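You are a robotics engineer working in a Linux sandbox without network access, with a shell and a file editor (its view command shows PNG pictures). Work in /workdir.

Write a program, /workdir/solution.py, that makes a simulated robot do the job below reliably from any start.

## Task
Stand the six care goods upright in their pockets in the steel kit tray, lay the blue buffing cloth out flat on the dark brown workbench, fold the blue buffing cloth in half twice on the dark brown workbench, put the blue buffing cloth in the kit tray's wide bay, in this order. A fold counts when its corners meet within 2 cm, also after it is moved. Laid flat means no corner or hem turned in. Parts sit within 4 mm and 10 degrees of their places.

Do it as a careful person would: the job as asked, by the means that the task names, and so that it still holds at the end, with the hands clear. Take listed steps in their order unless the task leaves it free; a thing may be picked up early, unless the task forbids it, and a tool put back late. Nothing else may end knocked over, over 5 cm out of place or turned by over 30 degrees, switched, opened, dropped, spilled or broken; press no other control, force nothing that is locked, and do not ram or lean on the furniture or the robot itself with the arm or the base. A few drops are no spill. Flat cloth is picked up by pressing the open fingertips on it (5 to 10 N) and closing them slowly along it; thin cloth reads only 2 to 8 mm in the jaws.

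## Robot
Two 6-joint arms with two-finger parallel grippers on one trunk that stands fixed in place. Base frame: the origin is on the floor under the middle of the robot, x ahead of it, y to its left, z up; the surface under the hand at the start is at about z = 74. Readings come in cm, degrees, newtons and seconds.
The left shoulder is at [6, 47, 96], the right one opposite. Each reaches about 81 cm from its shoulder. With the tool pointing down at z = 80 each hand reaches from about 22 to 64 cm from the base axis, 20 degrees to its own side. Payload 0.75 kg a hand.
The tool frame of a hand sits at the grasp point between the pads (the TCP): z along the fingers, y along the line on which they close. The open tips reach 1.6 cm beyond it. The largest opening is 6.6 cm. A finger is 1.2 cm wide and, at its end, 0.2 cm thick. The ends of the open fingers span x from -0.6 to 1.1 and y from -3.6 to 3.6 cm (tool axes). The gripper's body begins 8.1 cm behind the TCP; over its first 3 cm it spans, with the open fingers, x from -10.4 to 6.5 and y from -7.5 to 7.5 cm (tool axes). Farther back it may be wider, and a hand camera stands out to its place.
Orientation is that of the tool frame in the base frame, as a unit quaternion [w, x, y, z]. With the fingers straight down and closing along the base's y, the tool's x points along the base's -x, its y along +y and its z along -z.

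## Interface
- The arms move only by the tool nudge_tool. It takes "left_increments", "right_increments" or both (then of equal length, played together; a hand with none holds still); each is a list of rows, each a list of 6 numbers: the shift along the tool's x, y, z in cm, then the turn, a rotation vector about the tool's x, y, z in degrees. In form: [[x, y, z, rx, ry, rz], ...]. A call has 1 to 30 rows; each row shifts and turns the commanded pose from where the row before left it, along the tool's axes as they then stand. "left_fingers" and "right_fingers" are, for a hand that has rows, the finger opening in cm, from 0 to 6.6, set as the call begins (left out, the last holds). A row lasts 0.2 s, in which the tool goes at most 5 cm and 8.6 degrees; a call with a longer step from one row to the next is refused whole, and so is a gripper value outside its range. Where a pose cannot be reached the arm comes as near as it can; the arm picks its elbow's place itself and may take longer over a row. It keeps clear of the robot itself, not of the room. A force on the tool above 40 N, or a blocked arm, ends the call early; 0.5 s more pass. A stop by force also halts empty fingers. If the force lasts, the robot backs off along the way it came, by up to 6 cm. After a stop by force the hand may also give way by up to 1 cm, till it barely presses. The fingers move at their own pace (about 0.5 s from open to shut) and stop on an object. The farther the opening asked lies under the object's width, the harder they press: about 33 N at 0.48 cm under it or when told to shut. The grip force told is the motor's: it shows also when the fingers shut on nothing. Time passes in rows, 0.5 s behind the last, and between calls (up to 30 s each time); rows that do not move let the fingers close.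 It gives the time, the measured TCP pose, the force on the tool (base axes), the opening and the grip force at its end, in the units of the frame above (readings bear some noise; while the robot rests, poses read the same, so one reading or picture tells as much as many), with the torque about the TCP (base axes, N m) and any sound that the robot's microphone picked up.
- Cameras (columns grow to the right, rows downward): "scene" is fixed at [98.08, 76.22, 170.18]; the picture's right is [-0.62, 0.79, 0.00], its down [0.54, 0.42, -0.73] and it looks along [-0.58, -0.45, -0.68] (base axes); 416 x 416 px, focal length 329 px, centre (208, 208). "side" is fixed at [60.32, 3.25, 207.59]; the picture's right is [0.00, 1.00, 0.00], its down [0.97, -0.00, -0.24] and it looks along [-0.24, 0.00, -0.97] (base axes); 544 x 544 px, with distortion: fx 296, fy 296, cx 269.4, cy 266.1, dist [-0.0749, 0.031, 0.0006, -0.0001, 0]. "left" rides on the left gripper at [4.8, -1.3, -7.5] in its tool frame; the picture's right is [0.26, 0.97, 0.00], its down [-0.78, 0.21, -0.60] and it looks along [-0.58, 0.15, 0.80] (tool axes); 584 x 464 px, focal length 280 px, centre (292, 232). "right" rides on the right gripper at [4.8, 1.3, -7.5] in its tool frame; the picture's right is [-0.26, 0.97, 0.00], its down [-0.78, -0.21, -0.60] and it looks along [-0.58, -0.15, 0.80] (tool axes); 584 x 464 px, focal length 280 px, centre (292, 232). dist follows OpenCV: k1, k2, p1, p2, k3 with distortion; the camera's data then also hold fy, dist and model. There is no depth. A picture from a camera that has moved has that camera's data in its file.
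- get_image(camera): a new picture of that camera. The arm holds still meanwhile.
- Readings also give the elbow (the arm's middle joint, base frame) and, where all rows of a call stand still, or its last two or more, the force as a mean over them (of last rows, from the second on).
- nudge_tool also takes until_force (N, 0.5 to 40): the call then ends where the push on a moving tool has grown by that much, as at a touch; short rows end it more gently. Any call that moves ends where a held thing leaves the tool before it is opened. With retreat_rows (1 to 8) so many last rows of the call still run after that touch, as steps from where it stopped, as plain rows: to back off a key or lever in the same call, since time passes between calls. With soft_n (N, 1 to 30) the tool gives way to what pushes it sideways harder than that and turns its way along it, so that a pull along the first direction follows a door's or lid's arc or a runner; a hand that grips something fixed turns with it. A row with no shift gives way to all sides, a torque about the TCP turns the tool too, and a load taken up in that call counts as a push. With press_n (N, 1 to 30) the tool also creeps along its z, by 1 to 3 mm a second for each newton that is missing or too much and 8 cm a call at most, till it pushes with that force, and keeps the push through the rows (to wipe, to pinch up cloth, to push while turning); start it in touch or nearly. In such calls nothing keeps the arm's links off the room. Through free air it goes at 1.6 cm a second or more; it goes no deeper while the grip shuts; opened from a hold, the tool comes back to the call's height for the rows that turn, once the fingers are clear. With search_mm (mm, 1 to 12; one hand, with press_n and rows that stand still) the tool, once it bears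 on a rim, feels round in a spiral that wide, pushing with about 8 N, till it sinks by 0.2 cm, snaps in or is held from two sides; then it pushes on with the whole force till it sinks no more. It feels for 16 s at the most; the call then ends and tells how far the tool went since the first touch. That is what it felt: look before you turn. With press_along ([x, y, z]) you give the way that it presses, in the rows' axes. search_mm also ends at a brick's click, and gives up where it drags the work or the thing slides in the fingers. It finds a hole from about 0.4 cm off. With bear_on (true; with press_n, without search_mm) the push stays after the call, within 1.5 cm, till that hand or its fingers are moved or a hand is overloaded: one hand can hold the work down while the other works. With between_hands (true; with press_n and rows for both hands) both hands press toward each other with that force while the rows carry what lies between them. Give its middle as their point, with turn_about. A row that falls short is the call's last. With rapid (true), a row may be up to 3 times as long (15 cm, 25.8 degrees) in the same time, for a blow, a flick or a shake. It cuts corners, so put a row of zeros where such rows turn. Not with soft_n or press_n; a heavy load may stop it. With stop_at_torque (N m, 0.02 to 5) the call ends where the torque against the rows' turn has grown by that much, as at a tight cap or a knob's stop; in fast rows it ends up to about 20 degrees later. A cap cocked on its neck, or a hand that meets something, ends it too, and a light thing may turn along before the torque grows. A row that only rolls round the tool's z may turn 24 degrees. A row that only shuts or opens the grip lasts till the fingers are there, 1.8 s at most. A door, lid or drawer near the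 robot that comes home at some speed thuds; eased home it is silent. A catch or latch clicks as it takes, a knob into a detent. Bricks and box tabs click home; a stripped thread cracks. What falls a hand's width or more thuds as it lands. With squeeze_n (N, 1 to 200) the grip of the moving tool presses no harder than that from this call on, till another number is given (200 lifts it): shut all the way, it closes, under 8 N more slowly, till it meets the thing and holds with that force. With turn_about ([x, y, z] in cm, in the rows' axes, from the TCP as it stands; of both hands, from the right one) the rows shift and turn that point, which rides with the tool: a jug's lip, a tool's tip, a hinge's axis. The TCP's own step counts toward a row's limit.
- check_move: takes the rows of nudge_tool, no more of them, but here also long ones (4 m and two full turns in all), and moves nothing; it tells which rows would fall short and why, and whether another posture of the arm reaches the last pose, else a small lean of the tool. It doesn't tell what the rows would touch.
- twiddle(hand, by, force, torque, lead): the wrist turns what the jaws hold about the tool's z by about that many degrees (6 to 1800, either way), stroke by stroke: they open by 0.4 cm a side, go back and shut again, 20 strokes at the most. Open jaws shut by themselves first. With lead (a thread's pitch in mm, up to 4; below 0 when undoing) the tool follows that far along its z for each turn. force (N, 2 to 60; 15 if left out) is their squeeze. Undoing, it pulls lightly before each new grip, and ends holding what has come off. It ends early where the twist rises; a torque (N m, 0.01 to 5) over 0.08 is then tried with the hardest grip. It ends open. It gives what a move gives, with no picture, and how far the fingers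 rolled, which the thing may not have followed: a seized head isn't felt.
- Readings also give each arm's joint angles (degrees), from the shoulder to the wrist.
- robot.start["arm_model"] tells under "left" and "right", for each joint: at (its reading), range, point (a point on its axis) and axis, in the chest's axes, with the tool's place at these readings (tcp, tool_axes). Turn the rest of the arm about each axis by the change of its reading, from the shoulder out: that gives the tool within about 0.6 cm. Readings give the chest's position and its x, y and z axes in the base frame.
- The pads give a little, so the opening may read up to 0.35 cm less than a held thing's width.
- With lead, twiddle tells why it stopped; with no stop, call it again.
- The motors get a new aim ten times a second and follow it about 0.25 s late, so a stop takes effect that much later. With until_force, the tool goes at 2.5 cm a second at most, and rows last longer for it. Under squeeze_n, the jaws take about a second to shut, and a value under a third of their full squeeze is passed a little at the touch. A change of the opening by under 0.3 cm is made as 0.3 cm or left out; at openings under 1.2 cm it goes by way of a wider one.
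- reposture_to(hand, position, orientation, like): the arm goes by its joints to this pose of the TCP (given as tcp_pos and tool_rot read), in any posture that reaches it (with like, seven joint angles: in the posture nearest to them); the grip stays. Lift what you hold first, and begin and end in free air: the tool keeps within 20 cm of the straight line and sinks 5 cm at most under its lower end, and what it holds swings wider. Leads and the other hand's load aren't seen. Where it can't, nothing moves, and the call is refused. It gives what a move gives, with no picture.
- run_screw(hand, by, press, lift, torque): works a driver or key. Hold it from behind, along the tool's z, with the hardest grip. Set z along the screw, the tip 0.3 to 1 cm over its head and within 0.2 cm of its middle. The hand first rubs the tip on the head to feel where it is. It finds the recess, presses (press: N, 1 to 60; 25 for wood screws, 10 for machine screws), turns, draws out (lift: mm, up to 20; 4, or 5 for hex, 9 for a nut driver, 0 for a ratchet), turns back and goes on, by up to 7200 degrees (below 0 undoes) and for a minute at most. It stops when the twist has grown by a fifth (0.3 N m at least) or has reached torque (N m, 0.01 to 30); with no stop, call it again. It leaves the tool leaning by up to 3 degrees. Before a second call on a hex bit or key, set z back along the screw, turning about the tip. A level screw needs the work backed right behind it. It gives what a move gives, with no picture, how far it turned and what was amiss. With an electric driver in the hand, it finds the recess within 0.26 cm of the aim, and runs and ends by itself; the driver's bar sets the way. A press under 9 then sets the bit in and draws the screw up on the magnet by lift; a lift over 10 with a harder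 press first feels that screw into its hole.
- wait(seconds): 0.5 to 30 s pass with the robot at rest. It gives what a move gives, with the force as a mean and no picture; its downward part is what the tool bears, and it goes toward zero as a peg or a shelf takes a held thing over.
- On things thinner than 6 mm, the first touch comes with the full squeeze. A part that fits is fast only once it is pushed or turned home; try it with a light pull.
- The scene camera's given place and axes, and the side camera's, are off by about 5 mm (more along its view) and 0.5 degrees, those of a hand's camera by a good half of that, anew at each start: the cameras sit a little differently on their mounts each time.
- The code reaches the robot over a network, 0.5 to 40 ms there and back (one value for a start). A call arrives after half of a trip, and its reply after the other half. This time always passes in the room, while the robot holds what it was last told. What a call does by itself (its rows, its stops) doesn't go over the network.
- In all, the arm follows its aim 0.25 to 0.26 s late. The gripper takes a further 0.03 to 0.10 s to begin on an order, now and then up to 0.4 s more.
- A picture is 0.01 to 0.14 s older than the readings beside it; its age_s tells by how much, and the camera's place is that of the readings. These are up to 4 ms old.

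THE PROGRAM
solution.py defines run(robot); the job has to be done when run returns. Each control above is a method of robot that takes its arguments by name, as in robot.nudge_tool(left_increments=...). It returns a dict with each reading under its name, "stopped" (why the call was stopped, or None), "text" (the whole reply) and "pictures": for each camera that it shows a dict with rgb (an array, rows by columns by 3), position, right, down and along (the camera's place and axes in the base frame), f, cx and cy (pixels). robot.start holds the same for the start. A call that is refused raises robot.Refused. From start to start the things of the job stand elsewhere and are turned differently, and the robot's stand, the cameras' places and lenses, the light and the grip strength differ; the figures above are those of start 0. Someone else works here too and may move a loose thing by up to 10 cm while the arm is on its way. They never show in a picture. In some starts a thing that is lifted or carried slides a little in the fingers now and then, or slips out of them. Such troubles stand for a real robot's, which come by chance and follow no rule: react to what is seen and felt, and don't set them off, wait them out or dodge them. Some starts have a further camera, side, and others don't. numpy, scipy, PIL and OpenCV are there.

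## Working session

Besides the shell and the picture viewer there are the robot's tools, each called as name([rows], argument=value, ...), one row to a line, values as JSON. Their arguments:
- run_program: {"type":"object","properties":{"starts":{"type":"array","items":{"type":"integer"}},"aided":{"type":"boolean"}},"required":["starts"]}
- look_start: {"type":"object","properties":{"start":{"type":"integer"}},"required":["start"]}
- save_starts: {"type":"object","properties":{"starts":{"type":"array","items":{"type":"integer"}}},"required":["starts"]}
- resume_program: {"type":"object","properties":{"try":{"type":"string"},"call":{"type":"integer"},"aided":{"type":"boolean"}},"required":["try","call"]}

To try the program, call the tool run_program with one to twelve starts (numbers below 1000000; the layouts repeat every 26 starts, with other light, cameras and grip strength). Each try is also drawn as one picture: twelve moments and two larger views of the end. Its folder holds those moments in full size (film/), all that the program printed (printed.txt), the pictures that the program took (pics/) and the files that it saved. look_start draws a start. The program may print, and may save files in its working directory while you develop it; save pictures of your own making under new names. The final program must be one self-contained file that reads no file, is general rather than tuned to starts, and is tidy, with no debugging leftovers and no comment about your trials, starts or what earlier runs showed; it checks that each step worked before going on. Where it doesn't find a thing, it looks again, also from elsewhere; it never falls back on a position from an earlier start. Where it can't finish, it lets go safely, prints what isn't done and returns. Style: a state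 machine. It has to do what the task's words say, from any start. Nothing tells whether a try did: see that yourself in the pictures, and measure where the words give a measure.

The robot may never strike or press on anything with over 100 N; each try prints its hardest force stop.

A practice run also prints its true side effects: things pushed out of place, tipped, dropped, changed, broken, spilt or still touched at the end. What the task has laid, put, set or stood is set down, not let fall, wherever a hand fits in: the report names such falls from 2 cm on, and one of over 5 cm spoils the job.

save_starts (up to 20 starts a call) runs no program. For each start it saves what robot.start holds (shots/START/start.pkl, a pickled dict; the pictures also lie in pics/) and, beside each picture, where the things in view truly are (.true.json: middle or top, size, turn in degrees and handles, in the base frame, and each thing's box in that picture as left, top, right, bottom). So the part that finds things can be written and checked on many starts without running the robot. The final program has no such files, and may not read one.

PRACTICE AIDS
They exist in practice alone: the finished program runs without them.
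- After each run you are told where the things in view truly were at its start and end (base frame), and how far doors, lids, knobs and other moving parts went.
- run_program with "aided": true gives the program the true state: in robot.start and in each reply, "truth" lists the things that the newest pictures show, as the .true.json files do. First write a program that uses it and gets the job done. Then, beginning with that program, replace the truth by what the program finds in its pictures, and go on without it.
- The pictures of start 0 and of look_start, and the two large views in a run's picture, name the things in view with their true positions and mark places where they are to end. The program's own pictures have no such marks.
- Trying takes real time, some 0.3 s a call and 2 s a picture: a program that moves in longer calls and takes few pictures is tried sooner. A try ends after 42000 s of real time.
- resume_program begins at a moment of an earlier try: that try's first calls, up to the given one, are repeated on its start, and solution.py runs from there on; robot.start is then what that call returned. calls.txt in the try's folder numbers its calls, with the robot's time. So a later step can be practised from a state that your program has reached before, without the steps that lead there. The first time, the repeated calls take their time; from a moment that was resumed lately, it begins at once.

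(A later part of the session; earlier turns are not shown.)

View /workdir/v/a.jpg

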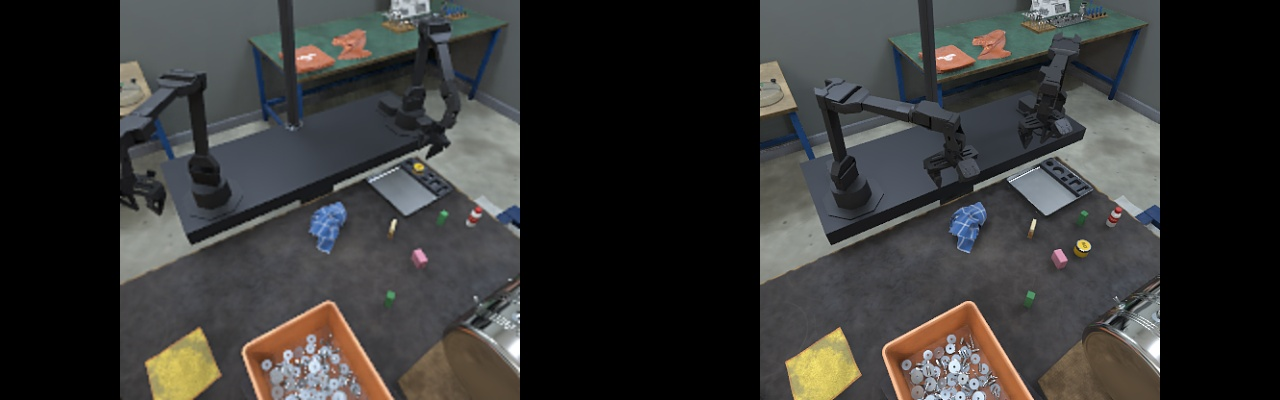

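```bash
cd /workdir && cat src/g_sheet.py src/h_hold.py | head -420
```

```text
# ---------------------------------------------------------------- seeing the cloth

LENGTH, WIDTH, CELL, LINE = 38.8, 29.3, 4.85, 0.8
QUARTER = vec(15.5, 20.5)
CLOTH_POINTS = BENCH_CHART.points(BENCH + 0.2)


def over(values, limit):
    return np.maximum(values - limit, 0)


def angle_between(a, b):
    return np.degrees(np.arccos(np.clip(a @ b, -1, 1)))


def flat(point):
    return vec(point[0], point[1], 0.0)


def on_bench(point):
    return vec(point[0], point[1], BENCH)


def disk(radius):
    size = 2 * int(round(radius / BENCH_CHART.cell)) + 1
    return cv2.getStructuringElement(cv2.MORPH_ELLIPSE, (size, size))


def sharpness(view, points, steepest=0.68):
    """How well a view shows points on the bench: 0 where it does not, or only at a slant."""
    distance = np.linalg.norm(points - view.pose.p, axis=-1)
    steep = (view.pose.p[2] - points[..., 2]) / distance
    return np.where(view.shows(view.project(points)) & (steep > steepest), steep ** 3 / distance, 0)


def cloth_chart(view, points):
    """How much each cell of the bench's chart looks like the cloth, blue or white amid blue, in a view."""
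    tint = view.tint - view.bench_tint.astype(np.float32)
    blueness = tint[..., 1] - tint[..., 0]
    blue_or_white = np.clip(np.minimum((blueness + 0.3 * tint[..., 2] - 0.42) / 0.3, (blueness - 0.12) / 0.1) + 0.5, 0, 1)
    pixels = view.project(points)
    blue = cv2.morphologyEx((sample(view.likeness("blue"), pixels) > 0.5).astype(np.uint8), cv2.MORPH_OPEN, disk(0.2))
    return sample(blue_or_white, pixels) * cv2.dilate(blue, disk(1.4))


def paleness(view, points):
    """How far from blue a view shows the points."""
    return sample(view.tint[..., 0] - view.tint[..., 1], view.project(points))


def weave_chart(pale):
    """For each cell, a complex number whose angle is four times the heading of the cloth's white lines there."""
    pale = cv2.GaussianBlur(pale, (0, 0), 1.2)
    slope = np.gradient(pale, axis=1) + 1j * np.gradient(pale, axis=0)
    return ndimage.uniform_filter(slope ** 4 / (np.abs(slope) ** 2 + 1e-9), 7)


Tip = collections.namedtuple("Tip", "place legs flaw")


class Sheet:
    """The cloth as views show it at some height above the bench, each place taken from the view that shows it best."""

    def __init__(self, world, views=(), height=0.2):
        self.bench, self.height = world.surface(), height
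        self.likeness, self.pale, self.sharpness = np.zeros((3, *BENCH_CHART.shape), np.float32)
        self.mask, self.weave = np.zeros(BENCH_CHART.shape, np.uint8), np.zeros(BENCH_CHART.shape, complex)
        self.area, self.outline, self.depth = 0.0, None, None
        for view in views:
            self.add(view)

    def add(self, view):
        points = BENCH_CHART.points(BENCH + self.height)
        pale, shown = paleness(view, points), sharpness(view, points)
        better = shown > self.sharpness
        for chart, seen in ((self.likeness, cloth_chart(view, points)), (self.pale, pale), (self.weave, weave_chart(pale)), (self.sharpness, shown)):
            chart[better] = seen[better]
        mask = cv2.morphologyEx((cv2.GaussianBlur(self.likeness, (0, 0), 0.7) > 0.5).astype(np.uint8), cv2.MORPH_OPEN, disk(0.4))
        pieces, count = ndimage.label(mask)
        sizes = ndimage.sum(self.bench, pieces, range(1, count + 1)) * BENCH_CHART.cell ** 2
        if count and sizes.max() > 8:
            self.mask = ndimage.binary_fill_holes(pieces == 1 + sizes.argmax()).astype(np.uint8)
            contour = cv2.findContours(self.mask, cv2.RETR_EXTERNAL, cv2.CHAIN_APPROX_NONE)[0][0][:, 0]
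            self.outline = np.column_stack([BENCH_CHART.places(contour), np.full(len(contour), BENCH)])
            self.area = self.mask.sum() * BENCH_CHART.cell ** 2
            self.depth = distance_chart(self.mask == 0) - distance_chart(self.mask == 1)

    def unseen(self):
        """Points to which the cloth may go on beyond what the views show."""
        return CLOTH_POINTS[(cv2.dilate(self.mask, disk(1.0)) > 0) & (self.sharpness == 0)]

    def rectangle(self):
        """The least rectangle round the cloth: a frame with y along its long side, toward the left, and its size."""
        (x, y), size, angle = cv2.minAreaRect(self.outline[:, :2].astype(np.float32))
        return Pose(vec(x, y, BENCH), about_z(wrap(angle + 90 * (size[0] > size[1]), 180))), np.sort(size)

    def corner(self, far, left):
        """Where the cloth's edges meet at a corner of its rectangle, given by signs, and how far it stays from there."""
        frame, size = self.rectangle()
        points = frame.local(self.outline)[:, :2] * (far, left)
        gaps = np.linalg.norm(points - size / 2, axis=1)
        corner = np.percentile(points[gaps < gaps.min() + 4.5], 85, axis=0)
        return frame.apply(np.append(corner * (far, left), 0)), np.linalg.norm(points - corner, axis=1).min()

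    def hems_meet(self, far, left):
        """The same by the hems well away from that corner, which may be turned in."""
        frame, size = self.rectangle()
        points = size / 2 - frame.local(self.outline)[:, :2] * (far, left)
        corner = [np.median(points[np.argsort(np.abs(points[:, 1 - i] - 10) + points[:, i] / 4)[:30], i]) for i in (0, 1)]
        return frame.apply(np.append((size / 2 - corner) * (far, left), 0)), np.linalg.norm(points - corner, axis=1).min()

    def strays(self, size, corner):
        """How far at the most the outline strays from a rectangle of that size: by its corners' places, their cuts, and its dents."""
        signs = np.array([(1, 1), (1, -1), (-1, -1), (-1, 1)])
        corners, cuts = map(np.array, zip(*[corner(*sign) for sign in signs]))
        seen, ideal = (points @ (1, 1j) for points in (corners[:, :2], signs * (size + 0.6) / 2))
        fitted = seen.mean() + ideal * np.exp(1j * np.angle(np.vdot(ideal, seen - seen.mean())))
        edges = np.linspace(corners, np.roll(corners, 1, axis=0), 60).reshape(-1, 3)
        uncut = (spatial.distance.cdist(edges, corners) > 2 * cuts).all(1)
        return vec(np.abs(seen - fitted).max(), cuts.max(), (-on_chart(self.depth, edges) * uncut).max())

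    def turned_in(self, corner, ways):
        """Where the white lines put the flat cloth's corner, whose hems run these ways, and how much of it is missing."""
        steps, band = np.arange(0.5, 1.5, 0.02) * CELL, np.arange(1.2, 1.81, 0.05) * CELL
        for way, across in (ways, ways[::-1], ways):
            pale = np.median(sample(self.pale, BENCH_CHART.cells(corner + steps[:, None, None] * way + band[:, None] * across)), axis=1)
            corner = corner + way * np.angle(over(pale, np.median(pale)) ** 2 @ np.exp(2j * np.pi * steps / CELL)) / (2 * np.pi) * CELL
        points = (self.outline - corner) @ ways.T
        hems = [points[np.abs(points[:, 1 - i] - 1.5 * CELL) < 1.5, i].min(initial=CELL) for i in (0, 1)]
        return corner, max((points - np.clip(hems, -LINE / 2, LINE / 2)).sum(1).min() / np.sqrt(2), max(hems) - LINE / 2)

    def across_weave(self, place, way):
        """How far a direction is from following the white lines round a place, from 0 to 1."""
        points = place + box_points(*[np.arange(-6, 6.1, 0.4)] * 2, (0,))
        weave = on_chart(self.weave, points) * (on_chart(self.depth, points) > 0.8)
        return (abs(weave.sum()) - (weave.sum() * np.exp(-4j * np.radians(heading(way)))).real) / (2 * np.abs(weave).sum() + 1e-3)

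    def cut(self, start, way, across):
        """Along a band from `start`, 1.2 to 3.8 cm to one side: the steps from where it meets the cloth on, and its paleness at each."""
        steps = np.arange(-4, 14, 0.1)
        cells = BENCH_CHART.cells(start + steps[:, None, None] * way + np.arange(1.2, 3.9, 0.2)[:, None] * across)
        cloth, pale = (np.median(sample(chart, cells), axis=1) for chart in (self.likeness, self.pale))
        edge = np.cumsum(0.5 - cloth[steps < 6]).argmax() + 1
        return steps[edge:], pale[edge:]

    def creased_on_line(self, corner, way, across):
        """Whether a crease lies on a white line near a corner, so that no line shows just inside it."""
        pale = self.cut(corner, way, across)[1][:32]
        P('  crease', ''.join('%d' % np.clip((x - pale.min()) * 12, 0, 9) for x in pale))
        return (pale - np.minimum.accumulate(pale)).max() < 0.15

    def layer_corners(self, corner, inward, side):
        """Near a folded cloth's open corner: where its outline has that corner, and where, by the white lines, its top layer has."""
        ways, edges, lines = np.array([inward, -side]), np.zeros(2), np.zeros(2)
        for i in (0, 1, 0):
            steps, pale = self.cut(corner + edges[1 - i] * ways[1 - i], ways[i], ways[1 - i])
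            edges[i], window = steps[0] + 0.2, np.abs(steps - steps[0] - CELL) < CELL / 2
            wave = over(pale[window], np.median(pale[window])) @ np.exp(2j * np.pi * (steps[window] - edges[i]) / CELL)
            lines[i] = edges[i] + wrap(np.angle(wave) / (2 * np.pi) * CELL - 1.4, CELL) + 1.4
        P('  layers', edges, lines)
        return [corner + edges @ ways, corner + lines @ ways]

    def tips(self):
        """The outline's convex corners, each with the directions of its two legs and how unlike a true corner it is."""
        ring = np.vstack([self.outline, self.outline[:1]])
        run = np.append(0, np.cumsum(np.linalg.norm(np.diff(ring, axis=0), axis=1)))
        steps = np.arange(0, run[-1], 0.2)
        at = lambda shift: np.column_stack([np.interp(steps + shift, run, ring[:, i], period=run[-1]) for i in range(3)])
        bulge = on_chart(self.depth, (at(-2.5) + at(2.5)) / 2) > 0
        bulge = bulge * np.linalg.norm((at(-2.5) + at(2.5)) / 2 - at(0), axis=1)
        found = np.flatnonzero((bulge == ndimage.maximum_filter1d(bulge, 21, mode="wrap")) & (bulge > 0.6))
        legs = [[unit(at(5 * side)[i] - at(side)[i]) for side in (-1, 1)] for i in found]
        return [Tip(at(0)[i], pair, min(abs(angle_between(*pair) - 90) / 30, 1) + min(over(1.35, bulge[i]) / 0.5, 1))
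                for i, pair in zip(found, legs)]

    def alignment(self, start, end, parts=4):
        """How well the white lines on the cloth's side of a line follow it, from -1 to 1: they do along a hem that lies on top."""
        inward = unit(np.cross(end - start, UP))
        inward *= np.sign(inward @ (self.outline.mean(0) - start))
        points = np.linspace(start, end, 160)[:, None] + np.arange(0, 6, 0.25)[:, None] * inward
        weave = (on_chart(self.weave, points) * (on_chart(self.depth, points) > 1.2)).reshape(parts, -1)
        return np.mean((weave.sum(1) * np.exp(-4j * np.radians(heading(end - start)))).real / (np.abs(weave).sum(1) + 1e-3))

    def true_corners(self):
        """The places of the outline's tips, those first that are square and lie along the white lines."""
        doubt = lambda tip: tip.flaw - sum(self.alignment(tip.place, tip.place + 9 * leg, 1) for leg in tip.legs)
        return [tip.place for tip in sorted(self.tips(), key=doubt)]

    def offset(self, view, point, radius):
        """How far from where it was charted a closer view shows the cloth round a point, or None if it differs."""
        likeness, shown = cloth_chart(view, CLOTH_POINTS), sharpness(view, CLOTH_POINTS, 0.4)
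        column, row = np.round(BENCH_CHART.cells(point)).astype(int)
        half, reach = int(radius / BENCH_CHART.cell), 20
        around = lambda chart, size: cv2.getRectSubPix(np.float32(chart), (2 * size + 1,) * 2, (float(column), float(row)))
        weight = around(shown > 0, half) * disk(half * BENCH_CHART.cell)
        misfit = cv2.matchTemplate(around(self.likeness, half + reach), around(likeness, half), cv2.TM_SQDIFF, mask=weight)
        shifts = np.stack(np.meshgrid(*[np.arange(-reach, reach + 1)] * 2), -1) * BENCH_CHART.cell
        misfit = misfit * BENCH_CHART.cell ** 2 + 0.3 * np.linalg.norm(shifts, axis=2)
        share = np.exp((misfit.min() - misfit) / 0.3)
        shift = (shifts * share[..., None]).sum((0, 1)) / share.sum()
        cloth = (around(likeness, half) * weight).sum() * BENCH_CHART.cell ** 2
        P('  offset', -shift, 'misfit %.1f cloth %.0f' % (misfit.min(), cloth))
        return flat(-shift) if misfit.min() < 2 + radius and norm(shift) < 3.6 and cloth > 6 else None


# ---------------------------------------------------------------- holding the cloth

FINGERTIP = vec(0.35, 0, TIP)
JOINT_SOFTNESS = vec(0.16, 0.16, 0.19, 0.5, 0.5, 0.5)
LEANS = np.arange(0.0, 72.0)
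SPREAD, SWEEP = 4.0, 1.5


def tips_at(point, R):
    return Pose(point - R @ FINGERTIP, R)


def lean_needed(arm, point, R, axis, reach):
    """The least turn of the tool about `axis` through its tips that brings the wrist within `reach`."""
    back = R @ (arm.model.wrist - FINGERTIP)
    along, angles = axis * (axis @ back), np.radians(LEANS)[:, None]
    wrists = point + along + (back - along) * np.cos(angles) + np.cross(axis, back) * np.sin(angles)
    wrists = arm.base_fault(arm.errors).local(wrists)
    bent = arm.model.posture(wrists)[:, 1] - arm.errors[1] < arm.model.limits[1, 1] - 2.5
    easy = bent & (np.linalg.norm(wrists - arm.shoulder, axis=1) < reach)
    return LEANS[easy.argmax() if easy.any() else -1]


def reaching(arm, point, R):
    """The tool with its tips at the point and axes R, leaning away from its shoulder as far as it has to."""
    axis = np.cross(unit(flat(point - arm.shoulder)), UP)
    return tips_at(point, turn(lean_needed(arm, point, R, axis, 57.0) * axis) @ R)


@functools.lru_cache(maxsize=None)
def gripper_tree():
    return spatial.cKDTree(gripper_cloud(SPREAD))


def arms_apart(joints):
    """The gap between the arms at the given joint angles."""
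    if len(joints) < 2:
        return np.inf
    tools = [arm.tool_at(q) for arm, q in joints.items()]
    limbs = [np.linspace(tool.apply(arm.model.wrist), arm.model.chain(q + arm.errors[:6])[1][2], 7)
             for tool, (arm, q) in zip(tools, joints.items())]
    hands = gripper_tree().query(tools[0].local(tools[1].apply(gripper_cloud(SPREAD))))[0].min()
    forearms = [gripper_tree().query(tool.local(limb))[0].min() - 5.5 for tool, limb in zip(tools, limbs[::-1])]
    return min(hands, *forearms, spatial.distance.cdist(*limbs).min() - 11)


def passage(world, joints, stages, room=0.3, opening=3.0):
    """The arms' joints after they have gone from `joints` through stages of poses, or None if they cannot."""
    joints = dict(joints)
    for stage in stages:
        for arm, pose in zip(joints, stage):
            path = arm.line([pose], 3.0, seed=joints[arm])
            if path is None or any(q[4] < 10 or abs(q[5]) > 172 for q in path):
                WHY['joints ' + arm.side] += 1
                return None
            if world.gaps(pose.apply(gripper_cloud(opening)))[1:].min() < room:
                WHY['room %s %s' % (arm.side, 'walls foam plate bin rags t t t t t t t'.split()[world.gaps(pose.apply(gripper_cloud(opening)))[1:].argmin()])] += 1
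                return None
            joints[arm] = path[-1]
        if arms_apart(joints) < 1.5:
            WHY['apart'] += 1
            return None
    return joints


class Pinch:
    """How a hand sets its open fingertips on the cloth round a point, with its camera facing `yaw`.

    It leans about the line of its fingertips as far as reach and room ask; `joints` is None where no lean will do."""

    def __init__(self, world, arm, point, yaw, eye_distance=18.0):
        self.world, self.arm, self.point, self.yaw, self.eye_distance = world, arm, on_bench(point), yaw, eye_distance
        self.level, ahead = pointing_down(yaw), direction(yaw)
        axis = np.cross(ahead * np.sign(ahead @ (self.point - arm.shoulder)), UP)
        least, self.joints = lean_needed(arm, self.point, self.level, axis, 57.5), None
        for self.lean in [lean for lean in (least, least + 10, least + 20, least + 30) if lean <= 48] + [-12, -24] * int(least == 0):
            R = turn(self.lean * axis) @ self.level
            edge = vec(0.5 * np.clip(-R[2, 0] / 0.15, -1, 1), 0, 0)
            self.tool = Pose(self.point + 0.2 * UP - R @ (FINGERTIP + edge), R)
            self.gap = min(world.gaps(self.tool.apply(gripper_cloud(SPREAD)))[1:].min(), self.tool.apply(GRIPPER[-8:])[:, 2].min() - BENCH - 0.8)
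            self.joints = arm.joints_for(self.tool, np.zeros(6)) if self.gap > 0.8 else None
            if self.joints is not None:
                break

    def shifted(self, shift):
        return Pinch(self.world, self.arm, self.point + shift, self.yaw, self.eye_distance)

    def nudged(self, shift):
        """The shifted pinch if the hand reaches it, else this one."""
        pinch = self.shifted(shift)
        return self if pinch.joints is None else pinch

    def sideways(self, way):
        """The direction in which the fingers close, as far as it goes that way."""
        closing = self.level[:, 1]
        return closing * np.clip(1.5 * closing @ unit(way), -1, 1)

    def pressing(self, force):
        """Joints at which the fingertips bear down with about that force."""
        return self.joints - 0.46 * force * JOINT_SOFTNESS * self.arm.model.jacobian(self.joints)[1][2]

    def lookout_joints(self):
        """Joints above the pinch at which the camera looks at its place, or None."""
        tool = Pose(self.point - self.tool.R @ self.arm.mount.apply(self.eye_distance * unit((0, -0.4, 1))), self.tool.R)
        for height in (8, 11, 14):
            tool = tool.shifted(over(BENCH + height, tool.apply(FINGERTIP)[2]) * UP)
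            if self.world.gaps(tool.apply(gripper_cloud(OPEN))).min() > 1.0:
                return self.arm.joints_for(tool, self.joints)
        return None

    def cost(self):
        """How awkward the pinch is; infinite where the hand does not reach or fit, with some reach to spare."""
        if self.joints is None or abs(self.joints[5]) > 165 or self.joints[4] < 12 or self.lookout_joints is None \
                or self.shifted(1.8 * unit(flat(self.point - self.arm.shoulder))).joints is None:
            return np.inf
        return (self.lean / 25) ** 2 + 0.6 * over(2.5, self.gap) + over(abs(self.joints[5]), 90) / 60


class Carry:
    """One or two hands that carry the cloth together, to stations: their middle's x, y and z, their turn and their span.

    A single hand leads the cloth away from a point `behind` it."""

    def __init__(self, pinches, behind=None):
        self.pinches, self.arms = pinches, [pinch.arm for pinch in pinches]
        self.behind = behind
        self.middle = np.mean([pinch.point for pinch in pinches], axis=0)
        self.line = pinches[0].point - (pinches[-1].point if behind is None else behind)
        self.station = vec(*self.middle[:2], BENCH + 2.2, 0, norm(pinches[0].point - pinches[-1].point))

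    def tips(self, station):
        return [station[:3] + about_z(station[3]) @ unit(pinch.point - self.middle) * station[4] / 2 for pinch in self.pinches]

    def stages(self, stations, step=4.0):
        """The tools' poses on the way through the stations."""
        fine = [self.station]
        for end in stations:
            change = np.abs(end - fine[-1])
            fine += list(np.linspace(fine[-1], end, int(max(norm(change[:3]), change[3] / 3, change[4] / 2) / step) + 2)[1:])
        return [[reaching(pinch.arm, tip, about_z(station[3]) @ pinch.level) for pinch, tip in zip(self.pinches, self.tips(station))]
                for station in fine[1:]]

    def passable(self, world, stations):
        return passage(world, {pinch.arm: pinch.joints for pinch in self.pinches}, self.stages(stations, 6.0)) is not None


@dataclasses.dataclass
class FaceGrip:
    """How a hand takes all the layers of a folded cloth near an open corner, `inset` from its `side` and `depth` inside its hem.

    A stroke raises the end into an arch. The hand then lies over, slides its lower finger in under the arch and shuts."""

    world: World
    arm: Arm
    stroker: Arm
    corner: np.ndarray
    inward: np.ndarray
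    side: np.ndarray
    inset: float
    depth: float
    gathered: float
    facing: float
    askew: float

    ROLL, GAPE = 60.0, 6.0

    def __post_init__(self):
        self.hem = self.corner - self.inset * self.side
        self.way = about_z(self.askew * np.cross(self.side, self.inward)[2]) @ self.inward
        self.level, self.axis = pointing_down(heading(self.way) + self.facing), np.cross(self.way, UP)

    def stroke(self):
        deep = (1.4 + OPEN / 2 * abs(self.way @ self.side)) / (self.way @ self.inward)
        return Pinch(self.world, self.stroker, self.hem + deep * self.way, heading(self.way) + 180 * (self.stroker is not self.arm), 20.0)

    def shifted(self, shift):
        return dataclasses.replace(self, corner=self.corner + shift)

    def pose(self, point, roll, spin=0.0):
        """The tool with its tips at a point, lying over by `roll` and turned about the vertical by `spin`."""
        return reaching(self.arm, point, about_z(spin) @ turn(roll * self.axis) @ self.level)

    def lower_tip(self, depth, height):
        """The open tool lying over with its lower fingertip so far inside the hem and above the bench."""
        R = turn(self.ROLL * self.axis) @ self.level
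        return Pose(self.hem + depth * self.way + height * UP - R @ (FINGERTIP - vec(0, np.sign(R[2, 1]) * self.GAPE / 2, 0)), R)

    def tip_of(self, tool):
        """How far inside the hem and above the bench the open tool's lower fingertip is."""
        tip = tool.apply(FINGERTIP - vec(0, np.sign(tool.R[2, 1]) * self.GAPE / 2, 0)) - self.hem
        return vec(tip @ self.way, tip[2])

    def lying_over(self):
        return [self.pose(self.hem - 3 * self.way + 5 * UP, 0.5 * self.ROLL), self.lower_tip(-2.2, 1.5), self.lower_tip(-1.6, 0.5)]

    def shut(self):
        return tips_at(self.hem + self.depth * self.way + 1.1 * UP, turn(48 * self.axis) @ self.level)

    def joints_when_in(self):
        """The joints with the finger under the arch, or None if the hand does not reach or fit on the way there."""
        if not np.isfinite(self.stroke.cost):
            WHY['stroke ' + self.arm.side] += 1
            return None
        poses = [*self.lying_over(), self.lower_tip(-1.1, -0.1), self.lower_tip(self.depth, 0.5)]
        joints = self.arm.joints_for(poses[0], np.zeros(6))
        return None if joints is None else passage(self.world, {self.arm: joints}, [[pose] for pose in poses], 1.0)


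class Hands:
    """What the hands do with the cloth."""
```

```bash
cd /workdir && sed -n '216,441p' src/h_hold.py
```

```text
    def __init__(self, body, calibration):
        self.body, self.calibration = body, calibration
        self.taken_at, self.pinches, self.blanks = {}, {}, {}

    def outlook(self, arm, joints):
        """The view that the open hand would have at these joints."""
        if arm not in self.blanks:
            self.body.set_fingers([arm], OPEN, squeeze_n=200)
            self.blanks[arm] = self.body.look(arm)
        view = copy.copy(self.blanks[arm])
        view.pose = arm.camera_at(joints)[0]
        return view

    def overlook(self, arm, points, clear=82.0):
        """Joints from which a hand sees all the points as well as it can."""
        aims = points.mean(0) + box_points((-4, 0, 4), (-4, 0, 4), (0,))[::2]
        options = [q for aim in aims for q in arm.viewpoints(aim, (22, 27, 33, 40), clear)]
        if not options:
            raise Trouble("the %s hand cannot see the cloth" % arm.side)
        return max(options, key=lambda q: np.log(sharpness(self.outlook(arm, q), points) + 1e-4).sum())

    def look_from(self, arm, joints):
        self.body.rise(arm, 82)
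        self.body.travel(arm, joints, 86, OPEN)
        return self.body.look(arm)

    def look_for(self, sheet, arm, joints, point, radius):
        """Look from these joints. Returns the view and how far from its charted place it shows the cloth round a point."""
        view = self.look_from(arm, joints)
        shift = sheet.offset(view, point, radius)
        if shift is None:
            raise Trouble("the cloth does not lie as it was seen")
        return view, shift

    def glance(self, sheet, arm, corner, inward, side):
        """The same from above a folded cloth's corner."""
        steps = np.arange(-2.5, 9, 1.4)
        self.body.park(self.body.other(arm))
        joints = self.overlook(arm, corner + box_points(steps, steps, (0,))[:, :2] @ np.array([inward, -side]))
        return self.look_for(sheet, arm, joints, corner, 6.0)

    def sight(self, sheet, pinch, point, radius):
        """From above a pinch, see how far from its charted place the cloth round a point lies."""
        return self.look_for(sheet, pinch.arm, pinch.lookout_joints, point, radius)[1]

    def press(self, pinch, opening, force):
        """Set the fingertips down on the cloth; on the bench, that also tells how high they truly are."""
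        body, arm = self.body, pinch.arm
        if pinch.joints is None:
            raise Trouble("the %s hand does not reach the cloth" % arm.side)
        body.move(arm, [pinch.tool.shifted(4 * UP), pinch.tool.shifted(1.2 * UP)], 2.5, opening)
        body.settle([arm], 0.22)
        self.slide([pinch], None, force)
        P('  pressed', arm.side, 'lean', pinch.lean, (arm.tool.p - pinch.tool.p).round(1), 'F', arm.force[2])
        if pinch.world.level_at(pinch.point) == BENCH:
            self.calibration.touch(arm, arm.tool.p[2] - pinch.tool.p[2] - 0.1)

    def slide(self, pinches, opening, force):
        """Set the fingers' opening while the hands go on to pinches close by, bearing down."""
        paths = {pinch.arm: np.linspace(pinch.arm.goal, pinch.pressing(force), 5)[1:] for pinch in pinches}
        self.body.follow(paths, opening, free=False, squeeze_n=60)

    def pinch(self, pinch, inward):
        """Press the open fingertips on the cloth, draw the outer one to the inner one and lift a little. Returns the pinch then.

        The closing fingers push the soft arm aside. It lifts from where it then is, since springing back would pleat the cloth."""
        body, arm = self.body, pinch.arm
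        for force in (7, 9):
            self.press(pinch, SPREAD, force)
            shut = pinch.nudged(pinch.sideways(inward) * SPREAD / 2)
            self.taken_at[arm] = shut.tool
            with contextlib.suppress(Slip):
                self.slide([shut], 0.0, force)
            P('  aside', flat(arm.tool.p - shut.tool.p)[:2], (arm.tool.p - shut.tool.p)[2].round(2))
            shut = shut.nudged(flat(arm.tool.p - shut.tool.p))
            with contextlib.suppress(Slip):
                body.follow({arm: [shut.pressing(4)] + (arm.line([shut.tool.shifted(2 * UP)], 1.0, seed=shut.joints) or [])}, 0.0, free=False)
            P('  pinched', arm.side, arm.opening, flat(arm.tool.p - shut.tool.p)[:2])
            if self.holding(arm):
                self.pinches[arm] = shut
                return shut
        raise Trouble("the %s hand does not get hold of the cloth" % arm.side)

    def arch(self, grip):
        """Gather the end into an arch that is high enough to stand by itself."""
        body, arm = self.body, grip.stroker
        self.press(grip.stroke, OPEN, 5.5)
        with contextlib.suppress(Slip):
            body.follow({arm: [arm.goal] * 2}, grip.gathered, free=False, squeeze_n=200)
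        with contextlib.suppress(Slip):
            body.move(arm, [grip.stroke.tool.shifted(1.3 * UP)], 1.0, grip.gathered + 0.5, free=False)
        body.move(arm, [grip.stroke.tool.shifted(3.5 * UP)], 1.5, OPEN, free=False)

    def smooth(self, pinch):
        """Press the fingertips astride an arch and part them, so that it lies flat again."""
        self.set_down_on(pinch, 2.5)
        self.body.follow({pinch.arm: [pinch.arm.goal] * 3}, OPEN, free=False)
        self.body.move(pinch.arm, [pinch.tool.shifted(4 * UP)], 1.5, free=False)

    def stroke(self, pinches, force):
        """Take a hand that bears on the cloth along through pinches, and lift it."""
        arm, last = pinches[0].arm, pinches[-1].tool
        self.body.follow({arm: [pinch.pressing(force) for pinch in pinches + pinches[-1:]]}, free=False)
        P('  stroke', arm.side, (arm.tool.p - last.p).round(1))
        self.body.move(arm, [last.shifted(2 * UP), last.shifted(5 * UP)], 1.5, free=False)

    def slide_under(self, grip):
        """Feel for the bench with the lower finger, and slide it along the bench in under the arch."""
        body, arm = self.body, grip.arm
        body.settle([arm], 0.2)
        CLOTH('arch', grip)
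        body.move(arm, [grip.lower_tip(-1.4, -0.8)], 0.4, free=False)
        floor = grip.tip_of(arm.tool)[1]
        P('  touch', grip.tip_of(arm.tool), arm.force)
        body.move(arm, [grip.lower_tip(-1.2, floor - 0.25), grip.lower_tip(grip.depth - 1.1, floor - 0.25)], 0.5, free=False)
        P('  slid', grip.tip_of(arm.tool), arm.force)
        lag = np.clip(grip.depth - 1.1 - grip.tip_of(arm.tool)[0], 0, 1.2)
        body.move(arm, [grip.lower_tip(grip.depth - 1.1 + lag, floor - 0.1), grip.lower_tip(grip.depth + lag / 2, floor + 0.6)], 0.5, free=False)
        P('  in', grip.tip_of(arm.tool))

    def shut_on(self, grip, thickness):
        """Lie over, slide in and shut the fingers. If they hold less than that thickness, a layer is left out, and they open again."""
        body, arm = self.body, grip.arm
        body.move(arm, grip.lying_over(), 2.5, grip.GAPE)
        self.slide_under(grip)
        body.follow({arm: arm.line([grip.shut()], 1.0, 3)}, 0.0, free=False)
        CLOTH('shut %.2f' % arm.opening, grip)
        if not thickness < arm.opening < 2.0:
            body.follow({arm: arm.line([grip.lower_tip(grip.depth - 0.5, 0.6)], 1.0, 3)}, grip.GAPE, free=False)
            raise Trouble("the fingers do not hold all the layers")
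        self.taken_at[arm], self.pinches[arm] = grip.shut(), None

    def take_by_faces(self, sheet, grip, thickness):
        """Take a folded cloth's end, each hand after a look of its own, or else leave it smooth. Returns the grip as it then is."""
        body, arm, stroker = self.body, grip.arm, grip.stroker
        own = None if stroker is arm else self.glance(sheet, arm, grip.corner, grip.inward, grip.side)[1]
        body.park(body.other(stroker))
        stroked = grip.shifted(self.sight(sheet, grip.stroke, grip.corner, 6.0))
        self.arch(stroked)
        grip = stroked if own is None else grip.shifted(own)
        try:
            if own is not None:
                body.park(stroker)
                body.travel(arm, arm.joints_for(grip.lying_over()[0].shifted(5 * UP), np.zeros(6)), 86)
            self.shut_on(grip, thickness)
        except Trouble:
            if arm.tool.p[2] < BENCH + 6:
                body.move(arm, [grip.lower_tip(-2.2, 1.4), grip.lying_over()[0]], 1.0, grip.GAPE, free=False)
            body.park(body.other(stroker))
            self.smooth(stroked.stroke)
            raise
        return grip

    def set_down_on(self, pinch, opening):
        """Come over a pinch and bear lightly on the cloth there with the open fingertips."""
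        self.body.rise(pinch.arm, 82)
        above = (pinch.arm.joints_for(pinch.tool.shifted(height * UP), pinch.joints) for height in (7, 5, 4))
        self.body.travel(pinch.arm, next((q for q in above if q is not None), None), 81, opening)
        self.press(pinch, opening, 4.5)

    def lay_down(self, arm, laying, leaving):
        """Take the cloth through the poses, open the fingers and withdraw."""
        self.body.move(arm, laying, 2.0, free=False)
        if not self.holding(arm):
            raise Trouble("the cloth has left the fingers")
        self.body.follow({arm: arm.line([laying[-1].shifted(0.45 * UP)], 1.0, 2)}, 2.2, free=False)
        self.taken_at.clear()
        self.body.move(arm, leaving, 1.5, free=False)

    def holding(self, arm, least=0.12):
        return arm in self.taken_at and least < arm.opening < 2.0

    def carry(self, carry, stations, step=2.5):
        self.body.move_both(dict(zip(carry.arms, zip(*carry.stages(stations)))), step, free=False)
        carry.station = stations[-1]
        if not all(self.holding(arm) for arm in carry.arms):
            raise Trouble("the cloth has left the fingers")

    def stretch(self, carry, step, most):
        """Part the hands until the cloth between them holds them back; returns their span then."""
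        while True:
            span = norm(np.subtract(*[arm.tool.apply(FINGERTIP) for arm in carry.arms]))
            P('  span %.1f lag %.2f' % (span, carry.station[4] - span))
            step = 1.2 if carry.station[4] - span > 0.45 else step
            if carry.station[4] - span > 0.75 or carry.station[4] + step > most:
                return span
            self.carry(carry, [carry.station + vec(0, 0, 0, 0, step)])

    def iron(self, strokes):
        """Land the fingertips and part them under pressure, so that the pinched pleats lie flat again."""
        fitting = [all(pinch.joints is not None for pinch in stroke) for stroke in strokes]
        P('  iron', fitting)
        self.body.move_both({landed.arm: [reaching(landed.arm, landed.point + 1.2 * UP, landed.level) if not fits
                                          else landed.tool.shifted(0.4 * UP)] for (landed, _), fits in zip(strokes, fitting)}, 1.5, free=False)
        for pinches, opening in zip(zip(*itertools.compress(strokes, fitting)), (None, SPREAD + 0.4)):
            self.slide(pinches, opening, 4)

    def let_go(self, carry, opening):
        """Open the fingers and draw them up and away."""
        self.body.set_fingers(carry.arms, opening)
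        self.taken_at.clear()
        paths = {}
        for arm, tip in zip(carry.arms, carry.tips(carry.station)):
            tool, away = arm.tool_at(arm.goal), unit(flat(arm.shoulder - tip))
            paths[arm] = [tool.shifted(3 * UP + away), tool.shifted(10 * UP + 5 * away)]
        self.body.move_both(paths, 1.5, free=False)

    def put_back(self):
        """Lower what the hands hold to where they took it, let go, and rise."""
        body = self.body
        tools = {arm: tool for arm, tool in self.taken_at.items() if self.holding(arm, 0.02)}
        if tools:
            above = lambda arm: tools[arm].shifted(max(arm.tool.p[2] - tools[arm].p[2], 2) * UP)
            far = [arm for arm in tools if norm(flat(arm.tool.p - tools[arm].p)) > 8]
            if far and len(tools) == 1:
                body.rise(far[0], BENCH + 29)
            for stage in (above, lambda arm: tools[arm].shifted(0.8 * UP)):
                goals = {arm: arm.joints_for(stage(arm), np.zeros(6)) for arm in tools}
                if all(q is not None for q in goals.values()):
                    count = max(len(arm.sweep(q)) for arm, q in goals.items())
                    body.follow({arm: np.linspace(arm.goal, q, 2 * count + 1)[1:] for arm, q in goals.items()}, free=False)
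        body.set_fingers(body.arms, SPREAD, squeeze_n=200)
        self.taken_at.clear()
        for arm in body.arms:
            body.rise(arm)
```

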